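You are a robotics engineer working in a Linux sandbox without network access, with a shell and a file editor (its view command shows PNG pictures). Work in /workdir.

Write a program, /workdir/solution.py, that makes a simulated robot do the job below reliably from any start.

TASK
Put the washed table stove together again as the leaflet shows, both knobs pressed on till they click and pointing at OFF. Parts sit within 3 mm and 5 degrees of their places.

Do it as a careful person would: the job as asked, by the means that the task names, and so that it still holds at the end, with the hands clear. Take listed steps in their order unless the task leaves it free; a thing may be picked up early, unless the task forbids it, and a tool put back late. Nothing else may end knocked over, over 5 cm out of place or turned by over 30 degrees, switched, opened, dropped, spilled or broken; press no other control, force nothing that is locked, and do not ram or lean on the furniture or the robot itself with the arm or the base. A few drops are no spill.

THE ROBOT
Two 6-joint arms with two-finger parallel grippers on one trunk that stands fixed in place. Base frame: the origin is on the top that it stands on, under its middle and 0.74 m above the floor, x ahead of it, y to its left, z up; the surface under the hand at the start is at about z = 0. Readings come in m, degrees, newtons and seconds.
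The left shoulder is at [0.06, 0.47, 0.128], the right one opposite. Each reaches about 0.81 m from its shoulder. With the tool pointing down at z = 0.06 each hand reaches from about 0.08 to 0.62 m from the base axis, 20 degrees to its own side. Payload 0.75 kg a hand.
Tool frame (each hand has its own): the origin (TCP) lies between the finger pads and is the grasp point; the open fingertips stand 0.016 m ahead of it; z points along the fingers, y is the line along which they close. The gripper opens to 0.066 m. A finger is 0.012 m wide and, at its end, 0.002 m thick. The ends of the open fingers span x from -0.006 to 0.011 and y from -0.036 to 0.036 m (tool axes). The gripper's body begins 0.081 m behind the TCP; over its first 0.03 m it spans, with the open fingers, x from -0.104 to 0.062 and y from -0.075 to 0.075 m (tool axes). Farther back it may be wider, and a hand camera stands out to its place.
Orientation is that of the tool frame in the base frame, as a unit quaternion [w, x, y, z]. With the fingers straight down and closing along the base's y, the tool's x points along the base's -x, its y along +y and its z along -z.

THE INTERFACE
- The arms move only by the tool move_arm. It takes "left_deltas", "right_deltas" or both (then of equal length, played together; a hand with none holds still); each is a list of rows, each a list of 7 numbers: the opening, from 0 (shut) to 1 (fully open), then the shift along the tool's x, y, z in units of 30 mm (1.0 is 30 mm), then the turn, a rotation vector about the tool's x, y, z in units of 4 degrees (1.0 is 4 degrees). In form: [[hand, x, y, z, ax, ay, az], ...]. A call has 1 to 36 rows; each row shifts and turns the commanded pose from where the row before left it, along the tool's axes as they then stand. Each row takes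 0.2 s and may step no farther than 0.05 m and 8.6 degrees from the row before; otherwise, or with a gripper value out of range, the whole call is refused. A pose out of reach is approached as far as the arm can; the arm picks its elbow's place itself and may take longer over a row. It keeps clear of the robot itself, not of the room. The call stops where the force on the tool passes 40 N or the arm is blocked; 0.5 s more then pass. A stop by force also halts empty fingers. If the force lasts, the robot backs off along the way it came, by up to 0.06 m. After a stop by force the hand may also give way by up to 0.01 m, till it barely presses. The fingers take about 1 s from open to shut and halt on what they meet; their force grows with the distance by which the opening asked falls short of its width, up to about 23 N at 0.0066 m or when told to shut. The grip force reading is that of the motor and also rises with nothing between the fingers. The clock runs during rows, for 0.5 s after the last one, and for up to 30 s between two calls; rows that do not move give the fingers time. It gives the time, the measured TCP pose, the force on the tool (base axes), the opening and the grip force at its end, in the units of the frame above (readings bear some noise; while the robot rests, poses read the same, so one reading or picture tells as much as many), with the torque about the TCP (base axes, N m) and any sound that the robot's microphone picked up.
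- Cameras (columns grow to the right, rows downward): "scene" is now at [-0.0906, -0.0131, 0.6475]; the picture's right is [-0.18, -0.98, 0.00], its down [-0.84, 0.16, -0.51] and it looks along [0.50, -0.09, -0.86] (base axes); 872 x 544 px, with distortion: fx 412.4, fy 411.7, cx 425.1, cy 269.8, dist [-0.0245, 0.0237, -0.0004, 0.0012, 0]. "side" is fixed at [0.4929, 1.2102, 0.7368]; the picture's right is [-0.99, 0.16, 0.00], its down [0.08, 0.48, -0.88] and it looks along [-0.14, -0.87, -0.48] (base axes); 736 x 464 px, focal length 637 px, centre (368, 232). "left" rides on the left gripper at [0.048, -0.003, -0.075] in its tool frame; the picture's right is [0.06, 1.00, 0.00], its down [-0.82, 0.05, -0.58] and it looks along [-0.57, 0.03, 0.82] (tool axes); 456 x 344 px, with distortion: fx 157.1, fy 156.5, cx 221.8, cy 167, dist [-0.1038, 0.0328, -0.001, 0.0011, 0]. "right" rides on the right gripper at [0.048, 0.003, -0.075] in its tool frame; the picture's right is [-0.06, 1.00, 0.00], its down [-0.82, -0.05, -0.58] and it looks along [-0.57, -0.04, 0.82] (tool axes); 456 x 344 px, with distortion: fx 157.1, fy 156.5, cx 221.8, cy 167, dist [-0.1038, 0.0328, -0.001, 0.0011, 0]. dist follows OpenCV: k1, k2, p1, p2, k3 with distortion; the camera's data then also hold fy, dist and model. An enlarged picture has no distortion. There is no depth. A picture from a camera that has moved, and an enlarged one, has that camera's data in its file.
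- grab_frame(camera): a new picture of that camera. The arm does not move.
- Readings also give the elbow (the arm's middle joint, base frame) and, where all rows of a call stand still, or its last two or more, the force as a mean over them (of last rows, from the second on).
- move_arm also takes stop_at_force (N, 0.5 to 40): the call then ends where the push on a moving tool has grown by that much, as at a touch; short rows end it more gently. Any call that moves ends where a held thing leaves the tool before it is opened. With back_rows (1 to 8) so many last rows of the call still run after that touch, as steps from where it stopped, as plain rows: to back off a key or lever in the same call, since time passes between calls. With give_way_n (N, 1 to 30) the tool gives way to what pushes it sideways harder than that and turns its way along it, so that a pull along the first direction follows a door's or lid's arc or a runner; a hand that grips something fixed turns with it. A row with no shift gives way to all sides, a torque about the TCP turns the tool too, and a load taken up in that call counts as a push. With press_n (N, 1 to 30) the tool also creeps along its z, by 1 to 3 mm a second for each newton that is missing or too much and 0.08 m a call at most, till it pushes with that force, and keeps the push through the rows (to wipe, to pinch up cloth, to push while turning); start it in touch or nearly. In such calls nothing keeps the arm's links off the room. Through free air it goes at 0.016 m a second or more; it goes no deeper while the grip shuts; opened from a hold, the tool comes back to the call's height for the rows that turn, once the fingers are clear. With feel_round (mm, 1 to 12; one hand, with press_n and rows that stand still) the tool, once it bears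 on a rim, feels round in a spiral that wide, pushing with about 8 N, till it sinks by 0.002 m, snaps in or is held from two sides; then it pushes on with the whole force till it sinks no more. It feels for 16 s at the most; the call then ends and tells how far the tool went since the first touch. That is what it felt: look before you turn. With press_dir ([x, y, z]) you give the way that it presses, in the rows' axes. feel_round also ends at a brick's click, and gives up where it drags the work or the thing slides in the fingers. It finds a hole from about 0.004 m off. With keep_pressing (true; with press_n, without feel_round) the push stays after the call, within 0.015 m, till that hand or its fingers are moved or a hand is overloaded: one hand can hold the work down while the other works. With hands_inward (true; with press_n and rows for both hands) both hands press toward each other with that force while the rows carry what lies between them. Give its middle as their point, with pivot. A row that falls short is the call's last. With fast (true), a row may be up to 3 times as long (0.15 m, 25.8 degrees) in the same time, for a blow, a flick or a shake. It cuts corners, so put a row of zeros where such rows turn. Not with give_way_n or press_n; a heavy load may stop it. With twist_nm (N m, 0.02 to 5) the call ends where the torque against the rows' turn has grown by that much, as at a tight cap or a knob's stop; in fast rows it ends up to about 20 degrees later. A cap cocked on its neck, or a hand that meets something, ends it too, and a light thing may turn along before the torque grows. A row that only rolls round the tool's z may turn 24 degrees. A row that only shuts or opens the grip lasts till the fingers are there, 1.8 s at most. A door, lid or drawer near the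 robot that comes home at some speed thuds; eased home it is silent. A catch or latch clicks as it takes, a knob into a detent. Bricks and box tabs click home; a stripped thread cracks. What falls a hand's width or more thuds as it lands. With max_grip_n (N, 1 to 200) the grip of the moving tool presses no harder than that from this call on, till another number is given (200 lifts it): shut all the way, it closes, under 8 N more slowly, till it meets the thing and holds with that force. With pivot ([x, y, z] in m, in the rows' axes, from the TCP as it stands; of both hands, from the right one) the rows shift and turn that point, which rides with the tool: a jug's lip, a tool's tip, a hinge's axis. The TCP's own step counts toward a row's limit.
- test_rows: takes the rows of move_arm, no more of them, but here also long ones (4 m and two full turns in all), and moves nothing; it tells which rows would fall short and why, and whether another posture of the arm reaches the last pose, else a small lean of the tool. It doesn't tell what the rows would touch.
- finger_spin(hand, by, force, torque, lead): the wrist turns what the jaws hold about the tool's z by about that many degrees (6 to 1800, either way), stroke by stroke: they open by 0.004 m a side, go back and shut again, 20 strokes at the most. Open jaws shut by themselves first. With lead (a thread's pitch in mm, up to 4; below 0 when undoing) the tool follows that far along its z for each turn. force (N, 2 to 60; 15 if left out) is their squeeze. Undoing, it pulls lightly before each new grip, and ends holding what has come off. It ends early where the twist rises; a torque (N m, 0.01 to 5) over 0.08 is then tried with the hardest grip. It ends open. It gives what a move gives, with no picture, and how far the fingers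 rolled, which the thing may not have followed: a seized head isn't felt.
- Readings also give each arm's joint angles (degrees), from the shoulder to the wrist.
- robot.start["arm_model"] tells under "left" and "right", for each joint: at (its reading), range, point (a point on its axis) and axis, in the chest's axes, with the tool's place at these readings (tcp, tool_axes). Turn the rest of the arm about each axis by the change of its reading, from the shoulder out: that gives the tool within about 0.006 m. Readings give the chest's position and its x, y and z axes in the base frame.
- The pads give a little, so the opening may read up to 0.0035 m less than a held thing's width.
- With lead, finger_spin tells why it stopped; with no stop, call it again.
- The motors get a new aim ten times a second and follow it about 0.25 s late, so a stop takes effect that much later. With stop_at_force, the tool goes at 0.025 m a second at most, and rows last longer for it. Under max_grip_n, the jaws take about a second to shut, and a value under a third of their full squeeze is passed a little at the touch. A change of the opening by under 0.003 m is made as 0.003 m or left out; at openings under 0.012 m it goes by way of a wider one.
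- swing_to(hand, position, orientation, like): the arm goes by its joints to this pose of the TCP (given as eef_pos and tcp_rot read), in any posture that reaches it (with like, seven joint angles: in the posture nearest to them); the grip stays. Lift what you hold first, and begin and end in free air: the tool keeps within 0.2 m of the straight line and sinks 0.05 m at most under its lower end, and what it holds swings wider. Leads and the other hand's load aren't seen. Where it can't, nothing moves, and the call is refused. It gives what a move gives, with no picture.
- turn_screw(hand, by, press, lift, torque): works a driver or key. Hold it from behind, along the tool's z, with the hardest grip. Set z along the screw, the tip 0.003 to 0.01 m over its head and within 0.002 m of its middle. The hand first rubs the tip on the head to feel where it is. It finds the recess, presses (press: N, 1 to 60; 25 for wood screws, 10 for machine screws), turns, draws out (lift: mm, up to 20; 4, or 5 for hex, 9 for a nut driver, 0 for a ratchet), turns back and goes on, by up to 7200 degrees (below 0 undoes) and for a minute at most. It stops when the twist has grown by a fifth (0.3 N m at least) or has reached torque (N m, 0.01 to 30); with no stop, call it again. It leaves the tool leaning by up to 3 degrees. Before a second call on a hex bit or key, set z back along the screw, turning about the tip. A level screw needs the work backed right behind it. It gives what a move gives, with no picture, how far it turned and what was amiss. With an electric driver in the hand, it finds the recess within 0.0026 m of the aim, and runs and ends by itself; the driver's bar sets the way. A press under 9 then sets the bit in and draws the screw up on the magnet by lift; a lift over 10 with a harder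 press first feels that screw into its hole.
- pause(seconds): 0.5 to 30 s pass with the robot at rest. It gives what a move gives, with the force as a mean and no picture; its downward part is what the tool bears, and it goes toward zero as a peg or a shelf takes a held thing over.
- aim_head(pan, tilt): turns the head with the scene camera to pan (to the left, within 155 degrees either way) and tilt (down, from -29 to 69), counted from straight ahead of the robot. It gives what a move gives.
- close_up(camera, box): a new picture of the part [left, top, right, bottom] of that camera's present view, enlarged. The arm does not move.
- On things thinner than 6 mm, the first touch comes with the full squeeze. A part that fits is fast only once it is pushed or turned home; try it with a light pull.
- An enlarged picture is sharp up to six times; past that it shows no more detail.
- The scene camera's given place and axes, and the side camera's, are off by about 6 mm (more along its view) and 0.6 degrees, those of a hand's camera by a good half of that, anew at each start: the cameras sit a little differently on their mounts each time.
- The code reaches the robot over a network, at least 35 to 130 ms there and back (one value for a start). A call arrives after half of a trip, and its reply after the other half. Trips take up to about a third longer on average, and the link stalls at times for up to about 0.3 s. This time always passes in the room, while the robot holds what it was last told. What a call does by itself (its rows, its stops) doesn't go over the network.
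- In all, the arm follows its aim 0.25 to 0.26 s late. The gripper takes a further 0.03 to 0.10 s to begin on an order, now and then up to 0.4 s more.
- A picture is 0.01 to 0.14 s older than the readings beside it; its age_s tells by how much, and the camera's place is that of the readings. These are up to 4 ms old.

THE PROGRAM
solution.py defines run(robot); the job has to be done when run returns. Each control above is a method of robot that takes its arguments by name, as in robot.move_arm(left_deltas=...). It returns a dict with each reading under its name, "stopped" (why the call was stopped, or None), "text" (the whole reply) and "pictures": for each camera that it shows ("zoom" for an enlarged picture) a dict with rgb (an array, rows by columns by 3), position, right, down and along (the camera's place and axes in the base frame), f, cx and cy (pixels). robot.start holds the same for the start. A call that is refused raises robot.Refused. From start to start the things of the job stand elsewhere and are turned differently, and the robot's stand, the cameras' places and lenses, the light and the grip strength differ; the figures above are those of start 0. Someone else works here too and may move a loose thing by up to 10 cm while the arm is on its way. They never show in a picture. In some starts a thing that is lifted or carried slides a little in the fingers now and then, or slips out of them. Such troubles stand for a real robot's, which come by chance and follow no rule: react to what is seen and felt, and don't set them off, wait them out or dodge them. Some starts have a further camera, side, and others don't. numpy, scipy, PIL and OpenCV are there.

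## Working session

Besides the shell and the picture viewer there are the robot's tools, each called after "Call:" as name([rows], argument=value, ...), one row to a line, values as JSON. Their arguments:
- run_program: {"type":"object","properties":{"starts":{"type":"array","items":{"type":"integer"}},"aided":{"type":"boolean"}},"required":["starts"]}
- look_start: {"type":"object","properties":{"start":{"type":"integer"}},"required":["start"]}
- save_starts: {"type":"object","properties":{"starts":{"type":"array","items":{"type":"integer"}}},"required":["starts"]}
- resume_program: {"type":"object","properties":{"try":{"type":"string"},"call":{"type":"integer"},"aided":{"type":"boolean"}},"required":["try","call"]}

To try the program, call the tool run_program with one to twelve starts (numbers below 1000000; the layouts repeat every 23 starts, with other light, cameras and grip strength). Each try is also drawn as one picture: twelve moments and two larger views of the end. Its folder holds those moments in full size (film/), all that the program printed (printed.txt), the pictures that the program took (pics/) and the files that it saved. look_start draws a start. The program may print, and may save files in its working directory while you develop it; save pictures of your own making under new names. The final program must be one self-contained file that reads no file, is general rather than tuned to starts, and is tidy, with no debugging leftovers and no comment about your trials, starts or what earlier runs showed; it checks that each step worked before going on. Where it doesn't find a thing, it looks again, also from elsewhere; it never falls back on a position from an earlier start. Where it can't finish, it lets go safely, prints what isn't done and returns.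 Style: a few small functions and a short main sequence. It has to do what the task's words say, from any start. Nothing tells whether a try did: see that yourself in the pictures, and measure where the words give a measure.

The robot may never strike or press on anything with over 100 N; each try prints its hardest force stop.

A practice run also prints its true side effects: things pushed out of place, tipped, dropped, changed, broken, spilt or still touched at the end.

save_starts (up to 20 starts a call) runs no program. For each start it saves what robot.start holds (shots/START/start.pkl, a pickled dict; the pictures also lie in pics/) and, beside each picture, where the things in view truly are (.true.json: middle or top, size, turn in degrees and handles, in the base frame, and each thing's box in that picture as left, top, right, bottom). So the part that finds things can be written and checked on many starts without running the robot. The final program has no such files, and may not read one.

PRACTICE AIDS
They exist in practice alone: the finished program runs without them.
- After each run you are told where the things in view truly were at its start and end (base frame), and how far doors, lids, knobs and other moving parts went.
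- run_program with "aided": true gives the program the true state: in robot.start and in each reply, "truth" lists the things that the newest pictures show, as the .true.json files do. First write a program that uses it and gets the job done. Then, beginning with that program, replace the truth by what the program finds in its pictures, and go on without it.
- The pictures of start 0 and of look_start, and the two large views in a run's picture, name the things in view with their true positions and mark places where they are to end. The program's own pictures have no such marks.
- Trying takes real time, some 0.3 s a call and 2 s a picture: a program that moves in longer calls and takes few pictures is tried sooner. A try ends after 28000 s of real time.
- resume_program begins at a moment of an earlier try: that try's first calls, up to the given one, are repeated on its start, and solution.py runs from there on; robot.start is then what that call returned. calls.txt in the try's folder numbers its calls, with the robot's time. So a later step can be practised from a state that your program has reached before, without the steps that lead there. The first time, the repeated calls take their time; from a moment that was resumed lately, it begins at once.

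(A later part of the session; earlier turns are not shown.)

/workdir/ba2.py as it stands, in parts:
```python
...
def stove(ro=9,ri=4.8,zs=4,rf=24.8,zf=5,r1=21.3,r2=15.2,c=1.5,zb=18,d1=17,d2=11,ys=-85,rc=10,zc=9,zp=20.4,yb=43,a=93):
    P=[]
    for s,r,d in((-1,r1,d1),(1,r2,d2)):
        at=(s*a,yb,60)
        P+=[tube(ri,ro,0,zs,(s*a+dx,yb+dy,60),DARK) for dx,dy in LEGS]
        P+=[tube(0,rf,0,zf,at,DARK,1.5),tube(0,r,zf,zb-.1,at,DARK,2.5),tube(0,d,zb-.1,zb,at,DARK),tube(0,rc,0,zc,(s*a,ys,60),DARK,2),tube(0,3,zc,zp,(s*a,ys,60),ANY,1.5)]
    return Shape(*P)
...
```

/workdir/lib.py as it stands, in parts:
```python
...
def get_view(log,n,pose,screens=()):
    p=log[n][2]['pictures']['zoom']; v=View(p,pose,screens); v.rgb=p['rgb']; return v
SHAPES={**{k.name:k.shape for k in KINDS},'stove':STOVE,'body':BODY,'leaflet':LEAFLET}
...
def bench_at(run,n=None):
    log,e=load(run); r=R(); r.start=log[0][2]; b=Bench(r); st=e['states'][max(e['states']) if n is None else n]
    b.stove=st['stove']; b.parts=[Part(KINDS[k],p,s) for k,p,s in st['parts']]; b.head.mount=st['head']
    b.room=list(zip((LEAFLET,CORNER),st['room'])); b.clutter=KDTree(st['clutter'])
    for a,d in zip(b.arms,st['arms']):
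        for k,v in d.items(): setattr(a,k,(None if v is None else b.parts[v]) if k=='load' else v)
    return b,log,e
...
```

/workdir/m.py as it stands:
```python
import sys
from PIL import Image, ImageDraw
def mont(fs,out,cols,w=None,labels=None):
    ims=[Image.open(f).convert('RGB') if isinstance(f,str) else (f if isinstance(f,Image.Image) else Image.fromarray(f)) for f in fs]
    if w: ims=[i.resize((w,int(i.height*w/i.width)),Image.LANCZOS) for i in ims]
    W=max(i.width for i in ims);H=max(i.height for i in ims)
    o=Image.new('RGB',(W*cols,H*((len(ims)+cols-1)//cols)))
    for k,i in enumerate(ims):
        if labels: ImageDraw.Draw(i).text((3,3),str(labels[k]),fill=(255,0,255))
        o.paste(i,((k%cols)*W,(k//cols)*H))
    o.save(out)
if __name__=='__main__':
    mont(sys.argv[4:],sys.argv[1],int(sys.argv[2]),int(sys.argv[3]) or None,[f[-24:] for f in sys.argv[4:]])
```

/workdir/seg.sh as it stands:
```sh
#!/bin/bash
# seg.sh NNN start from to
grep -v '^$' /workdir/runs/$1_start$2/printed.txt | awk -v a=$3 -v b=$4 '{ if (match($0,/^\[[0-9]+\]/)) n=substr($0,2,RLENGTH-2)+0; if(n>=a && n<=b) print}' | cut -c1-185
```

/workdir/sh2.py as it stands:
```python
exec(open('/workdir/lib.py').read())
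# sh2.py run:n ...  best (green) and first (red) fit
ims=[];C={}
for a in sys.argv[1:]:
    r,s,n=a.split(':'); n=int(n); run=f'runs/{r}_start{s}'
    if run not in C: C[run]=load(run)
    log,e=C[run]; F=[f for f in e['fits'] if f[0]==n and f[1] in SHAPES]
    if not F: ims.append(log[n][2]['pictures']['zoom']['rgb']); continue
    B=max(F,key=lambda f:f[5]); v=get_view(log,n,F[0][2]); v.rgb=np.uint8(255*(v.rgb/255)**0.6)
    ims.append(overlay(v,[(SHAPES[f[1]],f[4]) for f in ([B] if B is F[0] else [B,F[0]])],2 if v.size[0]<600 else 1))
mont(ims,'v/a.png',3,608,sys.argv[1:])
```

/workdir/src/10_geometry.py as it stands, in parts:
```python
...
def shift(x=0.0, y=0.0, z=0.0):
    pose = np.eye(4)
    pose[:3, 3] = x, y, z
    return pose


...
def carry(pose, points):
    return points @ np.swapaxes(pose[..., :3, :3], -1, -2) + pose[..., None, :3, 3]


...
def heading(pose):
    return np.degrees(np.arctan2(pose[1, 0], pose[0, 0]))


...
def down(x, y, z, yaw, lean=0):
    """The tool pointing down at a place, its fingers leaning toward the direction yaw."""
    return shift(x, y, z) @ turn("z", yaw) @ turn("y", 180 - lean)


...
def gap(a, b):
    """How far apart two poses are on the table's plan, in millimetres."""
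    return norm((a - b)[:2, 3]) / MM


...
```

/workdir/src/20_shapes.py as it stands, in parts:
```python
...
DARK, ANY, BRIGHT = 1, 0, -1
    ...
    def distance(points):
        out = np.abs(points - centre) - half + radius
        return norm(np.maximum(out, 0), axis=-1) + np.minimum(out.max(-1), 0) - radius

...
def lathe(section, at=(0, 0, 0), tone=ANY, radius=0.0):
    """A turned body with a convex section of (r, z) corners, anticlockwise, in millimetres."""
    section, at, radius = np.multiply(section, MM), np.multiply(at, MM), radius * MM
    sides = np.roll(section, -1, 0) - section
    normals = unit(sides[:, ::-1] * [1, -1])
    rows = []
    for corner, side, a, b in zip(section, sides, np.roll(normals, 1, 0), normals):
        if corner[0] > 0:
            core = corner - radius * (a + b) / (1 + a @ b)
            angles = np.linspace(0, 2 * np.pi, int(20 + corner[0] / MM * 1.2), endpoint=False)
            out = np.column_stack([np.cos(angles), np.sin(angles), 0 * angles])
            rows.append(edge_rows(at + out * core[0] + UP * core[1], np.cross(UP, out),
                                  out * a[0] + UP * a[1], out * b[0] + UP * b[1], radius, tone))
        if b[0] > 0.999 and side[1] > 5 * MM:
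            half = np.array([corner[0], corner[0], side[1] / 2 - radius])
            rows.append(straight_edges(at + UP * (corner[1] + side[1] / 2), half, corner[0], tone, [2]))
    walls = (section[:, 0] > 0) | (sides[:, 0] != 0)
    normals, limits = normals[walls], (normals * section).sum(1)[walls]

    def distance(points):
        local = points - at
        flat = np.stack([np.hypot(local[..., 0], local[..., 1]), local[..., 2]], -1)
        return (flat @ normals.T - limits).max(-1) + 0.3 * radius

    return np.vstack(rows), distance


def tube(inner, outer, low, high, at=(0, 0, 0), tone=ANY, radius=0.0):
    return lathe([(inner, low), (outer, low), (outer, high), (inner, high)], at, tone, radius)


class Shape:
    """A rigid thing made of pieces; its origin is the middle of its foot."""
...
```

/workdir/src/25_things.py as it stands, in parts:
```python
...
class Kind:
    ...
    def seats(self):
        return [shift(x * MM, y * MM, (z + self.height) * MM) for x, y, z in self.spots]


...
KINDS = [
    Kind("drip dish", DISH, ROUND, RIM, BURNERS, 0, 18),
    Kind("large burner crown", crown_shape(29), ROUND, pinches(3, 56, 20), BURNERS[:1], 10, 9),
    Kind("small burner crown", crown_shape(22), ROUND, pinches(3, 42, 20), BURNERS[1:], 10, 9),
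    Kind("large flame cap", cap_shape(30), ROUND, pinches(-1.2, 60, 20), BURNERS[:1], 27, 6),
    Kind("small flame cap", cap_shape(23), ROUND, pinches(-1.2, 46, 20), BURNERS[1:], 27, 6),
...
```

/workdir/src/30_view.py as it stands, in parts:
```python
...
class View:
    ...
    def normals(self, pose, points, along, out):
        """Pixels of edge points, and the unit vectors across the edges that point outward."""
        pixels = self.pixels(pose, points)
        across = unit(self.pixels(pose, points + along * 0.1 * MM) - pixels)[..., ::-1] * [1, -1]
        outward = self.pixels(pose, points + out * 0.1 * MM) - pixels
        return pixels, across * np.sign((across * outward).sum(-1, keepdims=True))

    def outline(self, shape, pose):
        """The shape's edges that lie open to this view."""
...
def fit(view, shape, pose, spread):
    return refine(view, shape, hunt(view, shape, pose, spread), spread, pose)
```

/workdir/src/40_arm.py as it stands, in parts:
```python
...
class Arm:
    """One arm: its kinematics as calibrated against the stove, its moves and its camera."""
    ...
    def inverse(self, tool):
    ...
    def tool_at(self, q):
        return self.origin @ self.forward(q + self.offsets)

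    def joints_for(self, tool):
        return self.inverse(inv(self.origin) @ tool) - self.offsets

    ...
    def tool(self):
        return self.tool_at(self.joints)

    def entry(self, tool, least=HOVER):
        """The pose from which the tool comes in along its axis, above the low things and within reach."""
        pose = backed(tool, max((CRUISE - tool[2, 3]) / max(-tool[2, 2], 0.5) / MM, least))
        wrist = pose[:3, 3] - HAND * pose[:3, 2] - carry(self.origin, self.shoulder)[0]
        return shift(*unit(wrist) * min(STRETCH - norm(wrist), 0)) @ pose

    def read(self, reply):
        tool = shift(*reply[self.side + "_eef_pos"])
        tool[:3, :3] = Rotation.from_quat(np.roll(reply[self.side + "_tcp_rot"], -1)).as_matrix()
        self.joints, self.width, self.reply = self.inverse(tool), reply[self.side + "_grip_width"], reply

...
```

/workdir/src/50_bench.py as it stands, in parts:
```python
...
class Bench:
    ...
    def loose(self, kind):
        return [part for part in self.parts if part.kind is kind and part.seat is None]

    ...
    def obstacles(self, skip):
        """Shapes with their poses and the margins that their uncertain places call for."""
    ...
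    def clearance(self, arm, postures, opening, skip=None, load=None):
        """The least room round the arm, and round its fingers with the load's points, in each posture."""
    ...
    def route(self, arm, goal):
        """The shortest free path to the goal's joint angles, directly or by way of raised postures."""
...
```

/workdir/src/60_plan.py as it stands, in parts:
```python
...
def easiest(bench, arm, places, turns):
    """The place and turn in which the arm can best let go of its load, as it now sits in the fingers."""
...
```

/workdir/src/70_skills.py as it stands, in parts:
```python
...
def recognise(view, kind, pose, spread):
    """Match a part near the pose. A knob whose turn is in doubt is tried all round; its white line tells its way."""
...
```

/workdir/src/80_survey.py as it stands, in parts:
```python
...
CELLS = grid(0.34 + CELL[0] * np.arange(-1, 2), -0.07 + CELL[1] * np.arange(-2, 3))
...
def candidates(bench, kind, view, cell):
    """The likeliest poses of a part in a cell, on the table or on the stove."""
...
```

```bash
cd /workdir && ./seg.sh 020 72 492 510 | grep -v ' see ' | cut -c1-150; echo; ./seg.sh 020 59 345 392 | grep -v ' move ' | cut -c1-150; echo;  ./seg.sh 020 65 386 413 | cut -c1-150; ./seg.sh 020 70 425 470 | grep -v ' see ' | grep -B12 -A3 'no free' | cut -c1-150
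```

```text
[492]     move 4 [ 0.8  0.9  6.9] F [  1.0   1.6  16.4] w 33.8
[492]   blocked stove knob [  0.8   0.9  11.0]
[494]     move 3 [ 0.3  0.8 -0.0] F [-1.5 -5.0  0.7] w 33.8
[495]     move 2 [ 0.2  1.3  1.4] F [ 0.0  1.7  4.5] w 33.8
[496]     move 3 [ 0.2  0.7  1.0] F [-0.1 -0.7  4.0] w 33.8
[497]     move 3 [ 0.7  1.1  0.8] F [ 1.7  0.3  6.2] w 33.8
[498]     move 1 [ 0.5  0.8  4.2] F [  5.7  11.2   3.3] w 33.8
[499]     move 1 [ 0.5  0.8  7.0] F [-0.4 -0.6 14.8] w 33.8
[500] !! ['heard: snap'] None
[500]     move 1 [ 0.7  0.1  8.9] F [ 1.3 -1.2 19.4] w 33.8
[501]     move 1 [ 0.8  0.4 -0.1] F [-2.3 -9.8 -4.0] w 33.8
[504]   rest stove knob 0.73*/0.72/0.72 [ 0.1 -0.5 -0.4  0.2 -0.1 -0.0] at [222 -87  69] err [ 0.7  0.9  0.1] tilt 0.1/0 yaw 0.1 
[506] ==== stove knob left cost 1.1 grasp 8 seat 0 from [590.0 349.0  -0.0] cpu 0.2
[509]   approach stove knob 0.92*/0.93 [-2.3 -1.9  0.2 -0.1 -0.1 -0.1] at [ 591  346    0] err [ 1.5 -2.8 -0.1] tilt 0.2/0 yaw -0.4 

[346]   hold pan stand 0.68*/0.64/0.69/0.47/0.65/0.64/0.69 [-0.0 -0.1  0.3 -0.1 -0.0 -0.1] at [ 365   51  111] err [-0.9  0.0  0.4] tilt 0.4/1 yaw -0.
[348]   fit stove 0.48 55 [ 0.7  0.5 -0.8  0.2 -0.2 -0.1] at [326 -45  -1] -88.3
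[350]   hold pan stand 0.66*/0.59/0.66/0.45/0.64/0.61/0.57 [ 0.1 -0.1 -0.1 -0.1 -0.1 -0.0] at [ 365   51   72] err [-1.6 -0.1  1.0] tilt 0.2/0 yaw -0.
[354]   blocked pan stand [ 0.3 -0.2  2.8]
[358]   blocked pan stand [-0.9 -1.0  3.0]
[362]   blocked pan stand [ 1.3 -0.6  2.6]
[366]   blocked pan stand [ 0.1  0.1  2.8]
[370]   blocked pan stand [-0.8 -0.5  2.6]
[374]   blocked pan stand [ 1.0  0.3  2.6]
[377]   hold pan stand 0.70*/0.53/0.65/0.45/0.61/0.65/0.64 [ 0.1 -0.1 -0.2  0.0  0.2 -0.0] at [ 363   52  109] err [-1.1  0.6  0.8] tilt 1.3/2 yaw -0.
[379]   fit stove 0.86 105 [ 0.7 -0.3 -0.2  0.1  0.1 -0.1] at [325 -45   0] -88.3
[381]   hold pan stand 0.65*/0.60/0.66/0.45/0.50/0.63/0.33 [-0.2 -0.0  0.2  0.1 -0.0 -0.0] at [ 365   50   74] err [-0.9 -0.4  1.2] tilt 0.1/1 yaw -0.
[389]   rest pan stand 0.72*/0.75/0.72 [-0.3  1.1  0.2 -0.2 -0.1  0.0] at [ 366   50   60] err [-0.8 -0.4 -0.3] tilt 0.1/0 yaw -0.2 
[391] ==== knob bezel left cost 2.8 grasp 5 seat 0 from [ 82.0 302.0  -1.0] cpu 3.0

[386]   hold small flame cap 0.93*/0.92/0.91/0.92/0.92/0.95/0.95 [-0.0 -0.0  0.1 -0.0 -0.0 -0.0] at [ 368   88  101] err [ 0.4 -1.4  0.7] tilt 0.3/1 
[388]     move 3 [ 0.6 -0.1  3.2] F [11.6 19.1 -0.1] w 44.8
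[389]     move 4 [ 1.2 -0.3  5.0] F [ 10.6  17.4   0.7] w 44.8
[389]   blocked small flame cap [ 1.2 -0.3  6.0]
[391]     move 2 [ 2.3  0.6  3.2] F [-0.3 -2.0  2.4] w 44.8
[392]     move 4 [ 3.1  1.7  3.4] F [ 5.0  7.6  8.4] w 44.8
[393]     move 4 [ 3.6  2.5  6.7] F [-0.3  0.2  5.7] w 44.8
[393]   blocked small flame cap [ 3.6  2.5  4.2]
[395]     move 3 [-1.2 -0.0 -0.1] F [-2.2 -4.3  4.5] w 44.8
[396]     move 2 [-0.5  0.9  3.4] F [-3.3 -5.2  5.8] w 44.8
[397]     move 4 [ 0.4  2.2  6.2] F [ 0.8  2.1  8.4] w 44.6
[397]   blocked small flame cap [ 0.4  2.2  3.7]
[399]     move 3 [ 1.6 -1.2  0.3] F [ 13.2  20.4   0.8] w 44.6
[400]     move 3 [ 1.7 -0.7  3.2] F [ 0.5  1.3  6.5] w 44.6
[401]     move 4 [ 1.9  0.5  6.5] F [ 1.7  2.2  9.5] w 44.6
[401]   blocked small flame cap [ 1.9  0.5  4.0]
[403]     move 2 [ 0.7  0.6 -0.7] F [ -9.2 -15.6  -3.3] w 44.6
[404]     move 2 [ 0.7  0.9  2.9] F [11.3 16.7 -0.2] w 44.6
[405]     move 4 [ 0.7  1.1  5.4] F [ 10.2  16.9   2.4] w 44.6
[405]   blocked small flame cap [ 0.7  1.1  2.9]
[407]     move 2 [ 0.5  0.5  2.2] F [ 12.8  18.2   0.2] w 44.6
[408]     move 3 [-0.2  0.6 -0.8] F [-0.9 -2.9  3.1] w 44.6
[409]     move 2 [ 0.1  1.7  2.3] F [ 2.0  2.5  7.0] w 44.6
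[410]     move 1 [-0.5  0.7  0.0] F [11.4 18.6 -1.3] w 44.6
[413]   rest small flame cap 0.94*/0.94/0.93 [ 2.1 -0.1 -0.3 -0.1  0.1 -0.0] at [ 367   86   87] err [ 0.6 -1.7  0.4] tilt 0.1/0 
```

```bash
cd /workdir && grep -v '^$' runs/020_start72/printed.txt | grep -v ' see ' | grep -B6 -A8 'stove is not where' | cut -c1-150; echo; grep -v '^$' runs/020_start70/printed.txt | grep -v ' see ' | grep -B7 -A8 'no free' | cut -c1-150
```

```text
[509]   approach stove knob 0.92*/0.93 [-2.3 -1.9  0.2 -0.1 -0.1 -0.1] at [ 591  346    0] err [ 1.5 -2.8 -0.1] tilt 0.2/0 yaw -0.4 
[511]   approach stove knob 0.92*/0.92 [ 0.2  0.2 -0.0 -0.0  0.0 -0.0] at [ 591  346    0] err [ 1.2 -2.6 -0.1] tilt 0.1/0 yaw -0.4 
[514]     move 1 [-0.7 -1.4 -0.4] F [-5.5  1.7  2.1] w 30.6
[517]   hold stove knob 0.90*/0.91/0.90/0.59/0.89/0.89/0.41 [-0.1  0.2  0.1  0.2 -0.0 -0.5] at [ 591  345   34] err [ 1.0 -1.8 -0.0] tilt 0.4/0 yaw 0.
[520]   hold stove knob 0.77*/0.77/0.50/0.64/0.50/0.42/0.28 [-0.0  0.0  0.0  0.0 -0.0  0.1] at [ 211   97  125] err [ 0.3  1.0  0.2] tilt 0.3/1 yaw 0.
[522]   fit stove 0.38 180 [-3.8  1.4 -1.4  0.3 -0.5 -0.4] at [302  14  -1] -87.2
Looking again: the stove is not where it was.
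[527]     move 3 [-0.5  0.3 -0.1] F [ 0.9 -1.9  4.1] w 10.8
[528]     move 2 [-0.5  0.7 -1.4] F [-1.0  3.1  2.9] w 10.8
[529]     move 2 [-0.2 -0.2 -0.3] F [ 1.0 -1.8  3.2] w 10.8
[530]     move 2 [-0.1 -0.7  1.5] F [  0.5   0.5  10.7] w 10.8
[542]   fit stove 0.74 1616 [ 0.2 -1.0 -0.7 -0.0  0.1 -0.0] at [302  10  -1] -86.9
[580] SURVEY missing [] corner [ 770.0 -590.0] cpu 17
[580] ==== stove knob left cost 1.2 grasp 16 seat 0 from [ 119.0   58.0    0.0] cpu 0.3
[583]   approach stove knob 0.85*/0.85 [ 2.0  1.7 -0.6  0.3 -0.5 -0.7] at [ 121   60    0] err [ 1.6  2.8 -0.5] tilt 0.5/0 yaw -0.5 

[331]     move 1 [-0.0  0.6  0.7] F [-0.1  0.3  0.3] w 6.6
[334]   rest pan stand 0.81*/0.81/0.80 [ 1.2  0.2  0.3  0.2 -0.4  0.0] at [386 -81  61] err [-0.7  1.0  0.2] tilt 0.4/0 yaw 0.0 
[336] ==== pan stand left cost 0.8 grasp 3 seat 0 from [433.0 300.0  -0.0] cpu 0.1
[339]   approach pan stand 0.88*/0.89 [ 1.1  0.0  0.8  0.2 -0.1 -0.0] at [ 434  300    0] err [-0.2  0.1 -0.0] tilt 0.2/0 yaw 0.1 
[341]   approach pan stand 0.91*/0.91 [-0.1 -0.6 -0.1  0.0  0.1 -0.0] at [ 434  300    0] err [-0.3 -0.5 -0.2] tilt 0.2/0 yaw 0.1 
[344]     move 1 [ 0.3 -0.5 -0.1] F [-0.6  0.7  3.5] w 27.0
[347]   hold pan stand 0.82*/0.82/0.82/0.46/0.69/0.75/0.39 [ 0.0 -0.1 -0.1 -0.0 -0.1 -0.1] at [ 432  300   22] err [-0.8 -0.9 -0.3] tilt 0.6/1 yaw 0.4
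Looking again: the left arm has no free way.
[353]     move 2 [-0.8 -3.0 -1.1] F [ 9.6 -3.4 -5.7] w 6.6
[354]     move 2 [-1.1 -2.2 -1.8] F [-2.7  1.0  0.2] w 6.6
[355]     move 2 [-0.2 -2.2 -1.3] F [ 0.1 -0.4  1.3] w 6.6
[356]     move 2 [ 0.2 -2.2  1.3] F [ 2.7 -0.8  7.3] w 6.6
[368]   fit stove 0.82 1064 [ 0.3 -1.4 -0.6  0.0 -0.0 -0.0] at [344  11  -1] -89.9
[422] SURVEY missing [] corner [ 770.0 -590.0] cpu 38
[422] ==== pan stand left cost 1.0 grasp 0 seat 0 from [540.0 318.0  -1.0] cpu 0.1
[425]   approach pan stand 0.92*/0.92 [-0.7 -0.4  0.8 -0.1 -0.1  0.0] at [ 540  318    0] err [-1.1 -0.3 -0.5] tilt 0.1/0 yaw -0.4 
```

```bash
cd /workdir && cat > a54.py <<'E'
exec(open('/workdir/lib.py').read())
np.set_printoptions(precision=1)
b,log,e=bench_at('runs/020_start70',336)
arm=b.arms[0]; part=[p for p in b.loose(KINDS[5])][0]
F=[f for f in e['fits'] if f[0]==347]; arm.read(log[348][2]); t=[t for t in e['track'] if t['n']==348][0]
print([ (n,log[n][0]) for n in range(346,353)])
a2=Arm.__new__(Arm); a2.__dict__.update(arm.__dict__); a2.read(log[346][2])
arm.load=part; arm.hold=inv(a2.tool)@F[0][4]; arm.opening=0; part.pose=F[0][4]
goal=easiest(b,arm,[b.stove@KINDS[5].seats()[0]],4); q=arm.joints_for(arm.entry(goal@inv(arm.hold)))
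print(arm.joints,q,heading(goal),arm.tool[:3,3],arm.tool_at(q)[:3,3])
load=carry(arm.hold,part.kind.shape.edges[::7,:3])
P=np.linspace(arm.joints,q,15); print(b.clearance(arm,P,arm.width,part,load).T*1000)
print(b.room[0][1][:3,3])
E
python3 a54.py; python3 sh2.py 020:72:522 020:59:348
```

```text
[(346, 'move_arm'), (347, 'close_up'), (348, 'move_arm'), (349, 'move_arm'), (350, 'swing_to'), (351, 'move_arm'), (352, 'move_arm')]
[-27.0   8.4  98.4   2.0  74.1 -29.3] [-46.8  23.3  69.1   1.8  87.8  41.2] -89.93151913889525 [ 0.4  0.3  0.1] [ 0.4  0.1  0.2]
[[ 28.0  28.0  28.0  28.0  28.0  28.0  28.0  28.0  28.0  28.0  28.0  28.0  28.0  28.0  28.0]
 [  7.5   5.2   5.9   5.2   4.1   4.4   3.5   6.3   8.5  11.0  14.4  17.0  19.5  21.9  24.2]]
[ 0.6 -0.0  0.0]
```

View /workdir/v/a.png

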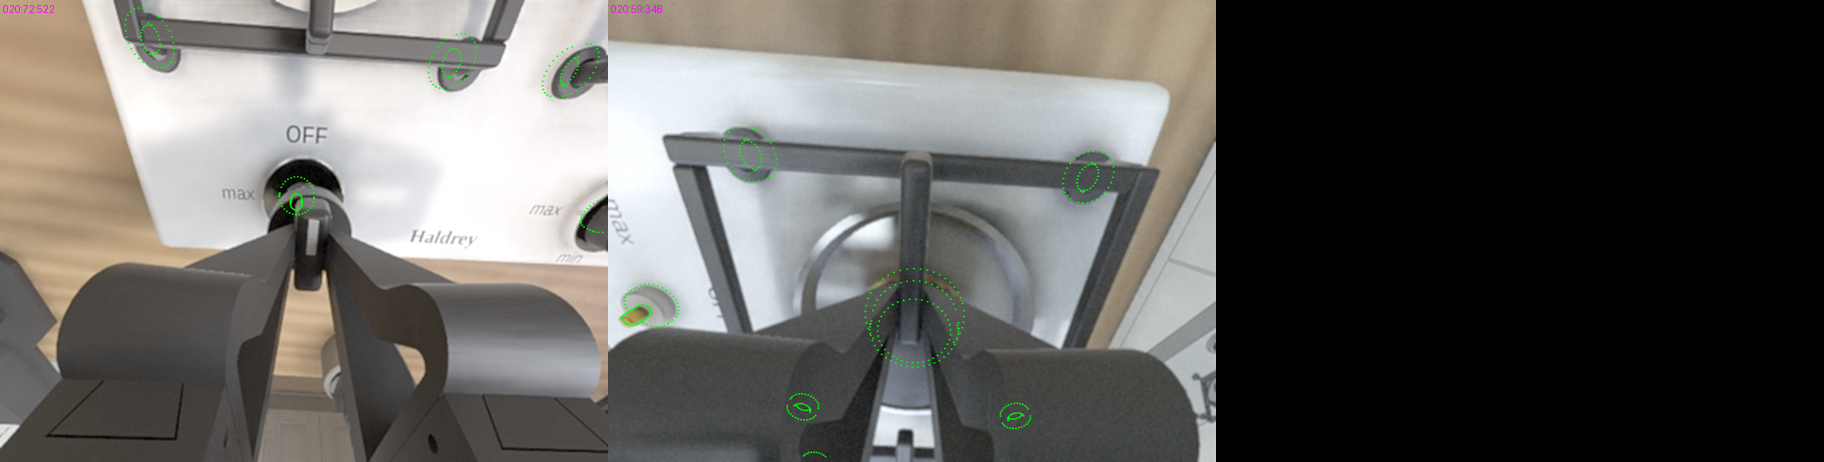

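```bash
cd /workdir && cat >> a54.py <<'E'
for r,lean in ((0.26,0),(0.36,0),(0.46,0),(0.56,20)):
  for z in (0.17,0.24):
    a=arm.inverse(down(arm.shoulder[0]+r,arm.shoulder[1],z,0,lean))+arm.joints*[1,0,0,0,0,1]
    print(r,z,b.clearance(arm,np.linspace(arm.joints,a,10),arm.width,part,load)[:,1]*1000,b.clearance(arm,np.linspace(a,q,10),arm.width,part,load)[:,1]*1000)
pts=carry(arm.tool,load)
for sh,po,m in b.obstacles(part): print(round((sh.distance(carry(inv(po),pts),0.075)-m).min()*1000),end=' ')
print(arm.tool[:3,3]*1000,b.clutter.query(pts[:,:2])[0].min(),pts[:,2].min())
try: print(len(b.route(arm,q)))
except Trouble as t: print(t)
E
python3 a54.py | tail -11
```

```text
[ 0.6 -0.0  0.0]
0.26 0.17 [  7.5   5.9  16.7  66.4  70.0  70.0  70.0  70.0  70.0  70.0] [ 70.0  70.0  40.4  43.7  45.1  43.0  40.7  37.3  31.6  24.2]
0.26 0.24 [  7.5   6.4  16.6  52.0  70.0  70.0  70.0  70.0  70.0  70.0] [ 70.0  70.0  70.0  70.0  70.0  70.0  65.0  53.7  39.9  24.2]
0.36 0.17 [  7.5   6.0   7.6   7.0   5.6  10.4  15.1  19.8  24.4  29.0] [ 29.0  30.5  31.1  31.8  31.7  29.4  29.3  28.3  26.5  24.2]
0.36 0.24 [  7.5   6.2  11.2  23.8  36.4  49.0  61.6  70.0  70.0  70.0] [ 70.0  70.0  70.0  70.0  70.0  61.1  52.9  44.3  34.5  24.2]
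0.46 0.17 [  7.5   5.3   2.9   5.2   6.2  11.0  15.7  20.3  18.0  15.1] [ 15.1  28.4  27.8  27.1  22.0  26.0  25.5  24.9  24.6  24.2]
0.46 0.24 [  7.5   5.4  11.7  24.6  37.4  42.1  43.2  44.9  47.2  50.0] [ 50.0  57.2  49.6  35.8  40.0  47.7  48.8  40.5  32.4  24.2]
0.56 0.17 [  7.5   3.4   3.6   5.7  -1.3 -12.1 -22.3 -31.9 -40.8 -34.6] [-34.6 -26.8 -16.7 -14.3 -14.3   5.6  15.8  17.7  20.6  24.2]
0.56 0.24 [  7.5   4.9  11.0  16.3   8.4   1.6  -4.0  -8.5 -11.8 -14.0] [-14.0  -1.5   0.7  -9.8   3.3  19.3  38.4  33.5  28.5  24.2]
70 70 70 47 70 41 55 77 77 56 70 70 7 8 77 77 65 70 [ 407.0  299.4  128.7] 0.20112291270948446 0.07668396904073699
the left arm has no free way
```

```bash
cd /workdir && python3 - <<'E'
def sub(p,a,b):
    s=open(p).read(); assert a in s,(p,a); open(p,'w').write(s.replace(a,b))
sub('src/20_shapes.py','''    normals, limits = normals[walls], (normals * section).sum(1)[walls]
''','''    normals = np.vstack([normals[walls], [1, 0]])
    limits = (normals @ section.T).max(1)
''')
E
cat a44.py; python3 a44.py 2>&1 | cut -c1-200 | tail -30
```

```text
exec(open('/workdir/lib.py').read())
for run in sorted(glob.glob('runs/01[4-9]*')+glob.glob('runs/02*')):
    if not os.path.exists(run+'/log.pkl'): continue
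    log,e=pickle.load(open(run+'/log.pkl','rb'))
    for n,(name,k,r) in enumerate(log):
        if r.get('stopped') and 'left the tool' in r['stopped']:
            side='left' if 'left hand' in r['stopped'] else 'right'
            T=[t for t in e['track'] if t['n']==n][0]
            after=[t for t in all_truth(log[n+1:n+70]) if t['name']==T['load']]
            print(run[5:],n,T['load'],'rows',len(k[side+'_deltas']),r['stopped'][11:17],'from',np.round(np.array(log[n-1][2].get(side+'_eef_pos',log[n-2][2].get(side+'_eef_pos')))*1000),'to',np.round(np.array(r[side+'_eef_pos'])*1000),[(np.round(np.array(t['centre'])*1000).astype(int).tolist(),t['tilt']) for t in after][:3])
015_start31 132 drip dish rows 7 row 7  from [ 177.0  207.0   20.0] to [ 178.0  210.0   56.0] [([231, 246, 7], 0), ([212, -367, 7], 0)]
016_start35 355 large flame cap rows 20 row 9  from [ 487.0  396.0  129.0] to [ 508.0  201.0  148.0] [([572, 211, 6], 178)]
016_start36 254 large flame cap rows 6 row 6  from [ 494.0  431.0   19.0] to [ 494.0  433.0   46.0] [([490, 430, 5], 0)]
016_start38 284 small flame cap rows 8 row 6  from [ 376.0 -549.0   39.0] to [ 384.0 -518.0  123.0] [([438, -569, 5], 180)]
016_start39 358 large flame cap rows 6 row 4  from [ 346.0  332.0   26.0] to [ 348.0  331.0   48.0] [([352, 330, 5], 0)]
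018_start34 304 large burner crown rows 6 row 6  from [ 310.0  355.0   20.0] to [ 310.0  356.0   49.0] [([305, 357, 11], 0)]
018_start34 565 pan stand rows 5 row 5  from [ 417.0 -407.0   74.0] to [ 419.0 -407.0  132.0] [([436, 193, 25], 0), ([415, -425, 25], 0)]
018_start37 138 drip dish rows 8 row 8  from [ 274.0   84.0   56.0] to [ 301.0   45.0  130.0] [([289, 49, 7], 0), ([180, -614, 7], 0)]
018_start37 249 drip dish rows 7 row 6  from [ 241.0   83.0   22.0] to [ 241.0   84.0   61.0] [([291, 50, 7], 0), ([180, -614, 7], 0)]
018_start37 358 drip dish rows 7 row 7  from [ 234.0 -622.0   20.0] to [ 233.0 -622.0   56.0] [([291, 50, 7], 0), ([179, -612, 7], 0)]
018_start49 136 drip dish rows 7 row 5  from [ 214.0 -267.0   56.0] to [ 248.0 -258.0  113.0] [([249, 320, 7], 0), ([183, -279, 7], 0)]
019_start56 170 small burner crown rows 7 row 7  from [ 121.0 -112.0   52.0] to [117.0 -91.0 128.0] [([124, -88, 11], 0)]
020_start60 350 small burner crown rows 8 row 7  from [ 236.0 -526.0   45.0] to [ 261.0 -541.0  126.0] [([253, -527, 11], 0)]
020_start65 425 pan stand rows 6 row 6  from [ 406.0  300.0   51.0] to [ 405.0  301.0   75.0] [([433, 300, 25], 0), ([522, -317, 25], 0)]
```

```bash
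cd /workdir && cat > a55.py <<'E'
exec(open('/workdir/lib.py').read())
ims=[];names=[]
for run in sorted(glob.glob('runs/019*')):
    if not os.path.exists(run+'/drops.pkl'): continue
    log,e=load(run)
    for d in pickle.load(open(run+'/drops.pkl','rb')):
        print(run,d['name'],d['t']['tilt'],[h[0] for h in d['head']],[h[0] for h in d['hand']])
        if 'knob' in d['name'] and 'bezel' not in d['name']: continue
        for h in d['head'][1:]+d['hand'][1:]:
            im=log[h[0]][2]['pictures']['zoom']['rgb']; ims.append(np.uint8(255*(im/255)**0.6)); names.append(f'{run[-2:]}:{h[0]}')
for r,ns in (('016_start35',(0,)),('016_start38',(0,))):
    log,e=load('runs/'+r); k=0
    n0=355 if '35' in r else 284; nm='large flame cap' if '35' in r else 'small flame cap'
    seen=[]
    for f in e['fits']:
        if f[0]>n0 and f[1]==nm and f[5]>0.5 and f[0] not in seen and len(seen)<4:
            seen.append(f[0]); im=log[f[0]][2]['pictures']['zoom']['rgb']; ims.append(np.uint8(255*(im/255)**0.6)); names.append(f'{r[-2:]}:{f[0]} {f[5]:.2f}')
mont(ims,'v/a.png',5,380,names)
E
python3 a55.py
```

```text
runs/019_start39 stove knob 88 [181, 183] []
runs/019_start48 stove knob 88 [165, 167] []
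runs/019_start48 large flame cap 180 [303, 305] []
runs/019_start53 knob bezel 180 [185, 187] []
runs/019_start54 stove knob 127 [159, 161] []
runs/019_start54 large flame cap 180 [284, 286] []
runs/019_start55 large flame cap 180 [252, 254] []
runs/019_start56 knob bezel 180 [210, 212] []
runs/019_start56 large flame cap 180 [279, 281] []
```

View /workdir/v/a.png

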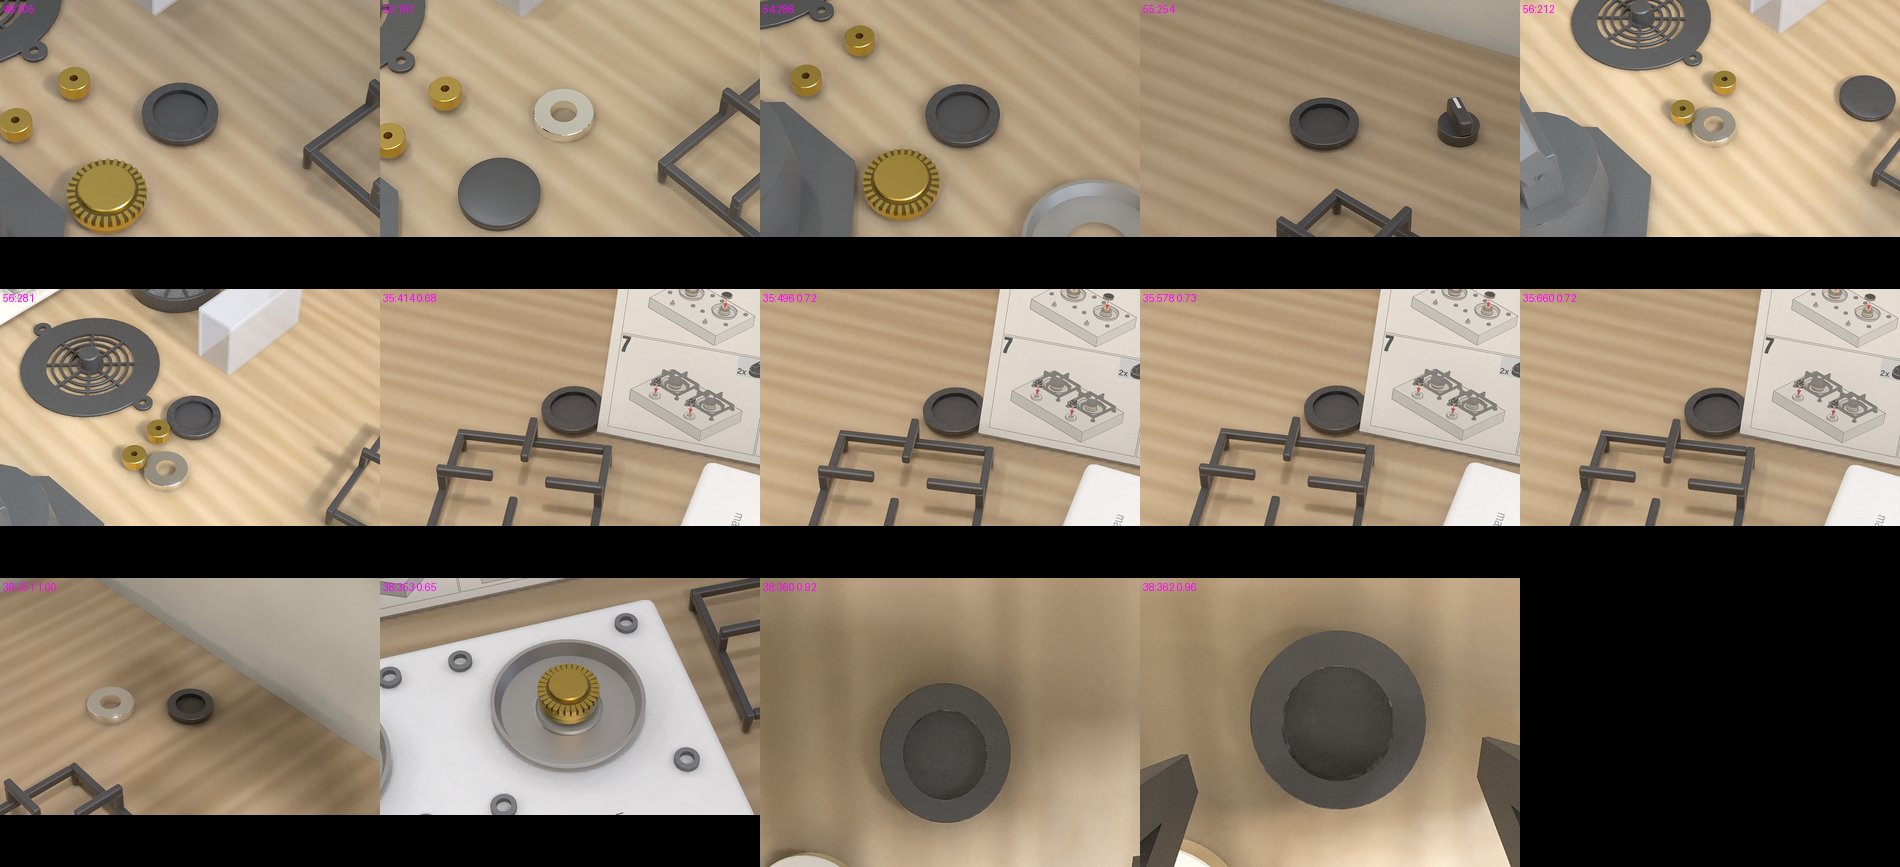

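```bash
cd /workdir && cat > a56.py <<'E'
exec(open('/workdir/lib.py').read())
import re,collections
np.set_printoptions(precision=2)
S=collections.defaultdict(list)
for run in sorted(glob.glob('runs/018*')+glob.glob('runs/020*')):
    log,e=pickle.load(open(run+'/log.pkl','rb'))
    for l in open(run+'/printed.txt'):
        m=re.match(r'\[(\d+)\]\s+(see|approach|hold|rest) ([a-z ]+) .*err \[([^\]]*)\]',l)
        if not m or 'FAILED' in l: continue
        n=int(m[1]); err=norm([float(x) for x in m[4].split()]); F=[f for f in e['fits'] if f[0]==n and f[1]==m[3]]
        if not F: continue
        f=max(F,key=lambda f:f[5])
        if f[5]<0.35: continue
        full=len(SHAPES[f[1]].outline(carry(inv(f[4]),f[2][None,:3,3])[0])[0])
        S[m[2],m[3],err<12].append((f[6]/full,f[6]/max(f[5],1e-3)/full,f[5]))
for k in sorted(S):
    a=np.array(S[k]); print(k,len(a),'count/full',np.percentile(a[:,0],[0,5,50,100]),'visible',np.percentile(a[:,1],[0,5,50,100]),'share',np.percentile(a[:,2],[0,5,100]))
E
python3 a56.py
```

```text
('approach', 'drip dish', np.True_) 108 count/full [ 0.51  0.56  0.74  0.92] visible [ 0.70  0.73  0.92  1.00] share [ 0.68  0.74  0.93]
('approach', 'knob bezel', np.False_) 2 count/full [ 0.13  0.13  0.15  0.17] visible [ 0.21  0.21  0.21  0.22] share [ 0.60  0.61  0.79]
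('approach', 'knob bezel', np.True_) 80 count/full [ 0.65  0.76  0.88  0.98] visible [ 0.97  1.00  1.00  1.02] share [ 0.65  0.77  0.97]
('approach', 'large burner crown', np.True_) 59 count/full [ 0.47  0.53  0.65  0.82] visible [ 0.99  0.99  1.00  1.01] share [ 0.47  0.53  0.82]
('approach', 'large flame cap', np.True_) 52 count/full [ 0.34  0.43  0.50  0.99] visible [ 0.50  0.51  0.51  1.00] share [ 0.66  0.82  1.00]
('approach', 'pan stand', np.True_) 90 count/full [ 0.42  0.45  0.60  0.77] visible [ 0.49  0.50  0.68  0.91] share [ 0.77  0.82  0.95]
('approach', 'small burner crown', np.False_) 4 count/full [ 0.07  0.07  0.07  0.08] visible [ 0.14  0.14  0.16  0.17] share [ 0.39  0.40  0.50]
('approach', 'small burner crown', np.True_) 48 count/full [ 0.52  0.69  0.85  0.94] visible [ 0.98  1.00  1.00  1.01] share [ 0.52  0.69  0.94]
('approach', 'small flame cap', np.True_) 52 count/full [ 0.39  0.41  0.49  0.98] visible [ 0.51  0.51  0.52  1.00] share [ 0.76  0.79  0.98]
('approach', 'stove knob', np.True_) 90 count/full [ 0.43  0.79  0.89  0.95] visible [ 0.93  0.95  1.00  1.02] share [ 0.43  0.82  0.95]
('hold', 'drip dish', np.True_) 141 count/full [ 0.36  0.43  0.51  0.62] visible [ 0.59  0.61  0.65  0.74] share [ 0.58  0.68  0.88]
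('hold', 'knob bezel', np.True_) 120 count/full [ 0.66  0.72  0.80  0.90] visible [ 0.98  0.99  1.00  1.04] share [ 0.66  0.72  0.90]
('hold', 'large burner crown', np.True_) 72 count/full [ 0.45  0.49  0.58  0.73] visible [ 0.98  0.99  1.00  1.00] share [ 0.46  0.49  0.73]
('hold', 'large flame cap', np.True_) 72 count/full [ 0.24  0.29  0.46  0.96] visible [ 0.49  0.50  0.51  1.00] share [ 0.48  0.57  0.96]
('hold', 'pan stand', np.True_) 132 count/full [ 0.32  0.36  0.42  0.59] visible [ 0.43  0.44  0.52  0.70] share [ 0.62  0.66  0.94]
('hold', 'small burner crown', np.True_) 67 count/full [ 0.58  0.64  0.79  0.90] visible [ 0.95  0.98  1.00  1.00] share [ 0.58  0.64  0.90]
('hold', 'small flame cap', np.True_) 66 count/full [ 0.33  0.36  0.55  0.97] visible [ 0.47  0.47  0.72  1.00] share [ 0.63  0.70  0.98]
('hold', 'stove knob', np.True_) 123 count/full [ 0.35  0.49  0.65  0.92] visible [ 0.63  0.68  0.79  1.00] share [ 0.41  0.67  0.93]
('rest', 'drip dish', np.True_) 46 count/full [ 0.51  0.55  0.61  0.67] visible [ 0.74  0.79  0.82  0.87] share [ 0.62  0.69  0.81]
('rest', 'knob bezel', np.True_) 40 count/full [ 0.66  0.72  0.79  0.88] visible [ 0.94  0.98  1.00  1.03] share [ 0.66  0.73  0.88]
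('rest', 'large burner crown', np.True_) 23 count/full [ 0.61  0.64  0.74  0.79] visible [ 1.00  1.00  1.00  1.00] share [ 0.61  0.64  0.79]
('rest', 'large flame cap', np.True_) 23 count/full [ 0.33  0.35  0.50  0.99] visible [ 0.51  0.51  0.51  1.00] share [ 0.61  0.64  0.99]
('rest', 'pan stand', np.True_) 42 count/full [ 0.47  0.51  0.54  0.70] visible [ 0.58  0.61  0.68  0.85] share [ 0.67  0.72  0.90]
('rest', 'small burner crown', np.True_) 22 count/full [ 0.68  0.82  0.88  0.93] visible [ 0.99  1.00  1.00  1.01] share [ 0.68  0.82  0.93]
('rest', 'small flame cap', np.True_) 22 count/full [ 0.43  0.44  0.67  0.99] visible [ 0.51  0.51  0.76  1.00] share [ 0.82  0.84  0.99]
('rest', 'stove knob', np.True_) 39 count/full [ 0.59  0.62  0.75  0.88] visible [ 0.96  0.99  1.00  1.10] share [ 0.59  0.62  0.88]
('see', 'drip dish', np.False_) 14 count/full [ 0.02  0.24  0.37  0.39] visible [ 0.05  0.67  1.00  1.00] share [ 0.35  0.36  0.45]
('see', 'drip dish', np.True_) 62 count/full [ 0.69  0.70  0.77  0.91] visible [ 1.00  1.00  1.00  1.01] share [ 0.69  0.70  0.91]
('see', 'knob bezel', np.False_) 72 count/full [ 0.19  0.36  0.41  0.55] visible [ 0.23  0.99  1.00  1.01] share [ 0.35  0.36  0.85]
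('see', 'knob bezel', np.True_) 106 count/full [ 0.66  0.69  0.84  0.97] visible [ 0.95  0.96  1.00  1.00] share [ 0.68  0.70  0.97]
('see', 'large burner crown', np.False_) 6 count/full [ 0.35  0.35  0.36  0.38] visible [ 0.99  1.00  1.00  1.00] share [ 0.36  0.36  0.38]
('see', 'large burner crown', np.True_) 36 count/full [ 0.57  0.58  0.62  0.66] visible [ 1.00  1.00  1.00  1.00] share [ 0.57  0.58  0.66]
('see', 'large flame cap', np.False_) 15 count/full [ 0.10  0.12  0.20  0.44] visible [ 0.23  0.24  0.52  1.00] share [ 0.37  0.37  0.58]
('see', 'large flame cap', np.True_) 47 count/full [ 0.50  0.50  0.52  0.84] visible [ 0.52  0.52  0.52  1.00] share [ 0.80  0.80  1.00]
('see', 'pan stand', np.True_) 105 count/full [ 0.68  0.72  0.80  0.85] visible [ 1.00  1.00  1.00  1.00] share [ 0.68  0.72  0.85]
('see', 'small burner crown', np.False_) 17 count/full [ 0.09  0.09  0.36  0.47] visible [ 0.09  0.09  1.00  1.00] share [ 0.36  0.36  1.00]
('see', 'small burner crown', np.True_) 45 count/full [ 0.66  0.68  0.74  0.81] visible [ 1.00  1.00  1.00  1.00] share [ 0.66  0.68  0.81]
('see', 'small flame cap', np.False_) 72 count/full [ 0.11  0.13  0.28  0.56] visible [ 0.18  0.20  0.52  1.00] share [ 0.35  0.37  0.70]
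('see', 'small flame cap', np.True_) 50 count/full [ 0.48  0.49  0.52  0.87] visible [ 0.52  0.52  0.52  1.00] share [ 0.80  0.81  1.00]
('see', 'stove knob', np.False_) 15 count/full [ 0.09  0.10  0.23  0.45] visible [ 0.11  0.17  0.64  1.05] share [ 0.35  0.35  0.93]
('see', 'stove knob', np.True_) 119 count/full [ 0.59  0.70  0.92  0.97] visible [ 0.98  0.99  1.00  1.02] share [ 0.60  0.70  0.97]
```

```bash
cd /workdir && cat > a57.py <<'E'
exec(open('/workdir/lib.py').read())
np.set_printoptions(precision=2)
K={k.name:k for k in KINDS}
def test(v,kind,pose):
    r=30 if 'large' in kind.name else 23; out=[]
    for tone in (DARK,ANY):
        m=fit(v,Shape(tube(0,r-8.3,9.9,10,tone=tone)),pose,(1,1,1,.1,.1,0)); out.append(m.share)
    return np.array(out)
for run in sorted(glob.glob('runs/019*')):
    if not os.path.exists(run+'/drops.pkl'): continue
    log,e=load(run)
    for d in pickle.load(open(run+'/drops.pkl','rb')):
        if 'cap' in d['name']:
            n,P=d['head'][1]; v=get_view(log,n,P); m=recognise(v,K[d['name']],shift(*d['t']['centre'][:2]),(3,3,1,.3,.3,8)); print(run,n,round(m.share,2),test(v,K[d['name']],m.pose))
for r,n0,nm,ns in (('016_start35',355,'large flame cap',(414,496)),('016_start38',284,'small flame cap',(351,360,362))):
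    log,e=load('runs/'+r)
    for n in ns:
        f=[f for f in e['fits'] if f[0]==n][0]; v=get_view(log,n,f[2]); m=recognise(v,K[nm],f[4],(3,3,1,.3,.3,8)); print(r,n,round(m.share,2),test(v,K[nm],m.pose))
H={'scene':[],'hand':[]}
for run in sorted(glob.glob('runs/018*')+glob.glob('runs/020*')):
    log,e=load(run); seen=set()
    for f in e['fits']:
        if 'cap' in f[1] and f[5]>0.75 and f[6]>50 and f[4][2,3]<0.004 and f[0] not in seen:
            seen.add(f[0]); H['scene' if log[f[0]][1]['camera']=='scene' else 'hand'].append(test(get_view(log,f[0],f[2]),K[f[1]],f[4]))
for k,a in H.items(): print(k,len(a),np.percentile(a,[50,90,100],axis=0).T)
E
python3 a57.py
```

```text
runs/019_start48 305 0.81 [ 0.89  0.85]
runs/019_start54 286 0.84 [ 0.87  0.82]
runs/019_start55 254 0.38 [ 0.87  0.84]
runs/019_start56 281 0.8 [ 0.93  0.91]
016_start35 414 0.63 [ 0.80  0.78]
016_start35 496 0.62 [ 0.74  0.74]
016_start38 351 0.42 [ 1.00  1.00]
016_start38 360 0.99 [ 0.84  0.84]
016_start38 362 0.97 [ 0.86  0.88]
scene 77 [[ 0.13  0.17  0.24]
 [ 0.10  0.16  0.29]]
hand 71 [[ 0.00  0.16  0.20]
 [ 0.08  0.17  0.26]]
```

```bash
cd /workdir && cat > a58.py <<'E'
exec(open('/workdir/lib.py').read())
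import dataclasses
np.set_printoptions(precision=2)
K={k.name:k for k in KINDS}
def fl(r): return Shape(lathe([(0,0),(r/2,.6),(r,2.4),(r,10),(0,10)],tone=DARK,radius=1),tube(0,r-8.3,9.9,10.1,tone=DARK))
FK={n:dataclasses.replace(K[n],shape=fl(r)) for n,r in (('large flame cap',30),('small flame cap',23))}
def test(v,nm,pose): return np.array([recognise(v,k[nm],pose,(3,3,1,.3,.3,8)).share for k in (K,FK)])
for run in sorted(glob.glob('runs/019*')):
    if not os.path.exists(run+'/drops.pkl'): continue
    b,log,e=bench_at(run); b.parts=[]
    for d in pickle.load(open(run+'/drops.pkl','rb')):
        if 'cap' in d['name']:
            n,P=d['head'][1]; v=get_view(log,n,P); print(run,n,test(v,d['name'],shift(*d['t']['centre'][:2])),end=' ')
            n,P=d['head'][0]; v=get_view(log,n,P); cell=CELLS[norm(CELLS-d['t']['centre'][:2],axis=1).argmin()]
            for k in (K,FK): print([(round(m.share,2),round(gap(m.pose,shift(*d['t']['centre'])))) for m in candidates(b,k[d['name']],v,cell)],end=' ')
            print()
for r,n0,nm,ns in (('016_start35',355,'large flame cap',(414,496)),('016_start38',284,'small flame cap',(351,360,362))):
    log,e=load('runs/'+r)
    for n in ns:
        f=[f for f in e['fits'] if f[0]==n][0]; v=get_view(log,n,f[2]); print(r,n,test(v,nm,f[4]))
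H={'scene':[],'hand':[]}
for run in sorted(glob.glob('runs/018*')+glob.glob('runs/020*')):
    log,e=load(run); seen=set()
    for f in e['fits']:
        if 'cap' in f[1] and f[5]>0.75 and f[6]>50 and f[4][2,3]<0.004 and f[0] not in seen:
            seen.add(f[0]); H['scene' if log[f[0]][1]['camera']=='scene' else 'hand'].append(test(get_view(log,f[0],f[2]),f[1],f[4]))
for k,a in H.items(): print(k,len(a),np.percentile(a,[0,10,50,90,100],axis=0).T)
E
python3 a58.py
```

```text
runs/019_start48 305 [ 0.81  0.93] [(0.49, 5), (0.31, 11)] [(0.99, 2)] 
runs/019_start54 286 [ 0.84  0.92] [(0.81, 2), (0.34, 166), (0.82, 2)] [(0.98, 1)] 
runs/019_start55 254 [ 0.38  0.93] [(0.55, 7)] [(1.0, 2)] 
runs/019_start56 281 [ 0.80  0.93] [(0.81, 1), (0.34, 85)] [(0.92, 1)] 
016_start35 414 [ 0.63  0.75]
016_start35 496 [ 0.62  0.75]
016_start38 351 [ 0.42  0.99]
016_start38 360 [ 0.99  0.97]
016_start38 362 [ 0.97  0.90]
scene 77 [[ 0.80  0.80  0.81  0.83  0.88]
 [ 0.55  0.55  0.57  0.59  0.62]]
hand 71 [[ 0.42  0.85  0.94  0.98  1.00]
 [ 0.48  0.51  0.54  0.56  0.57]]
```

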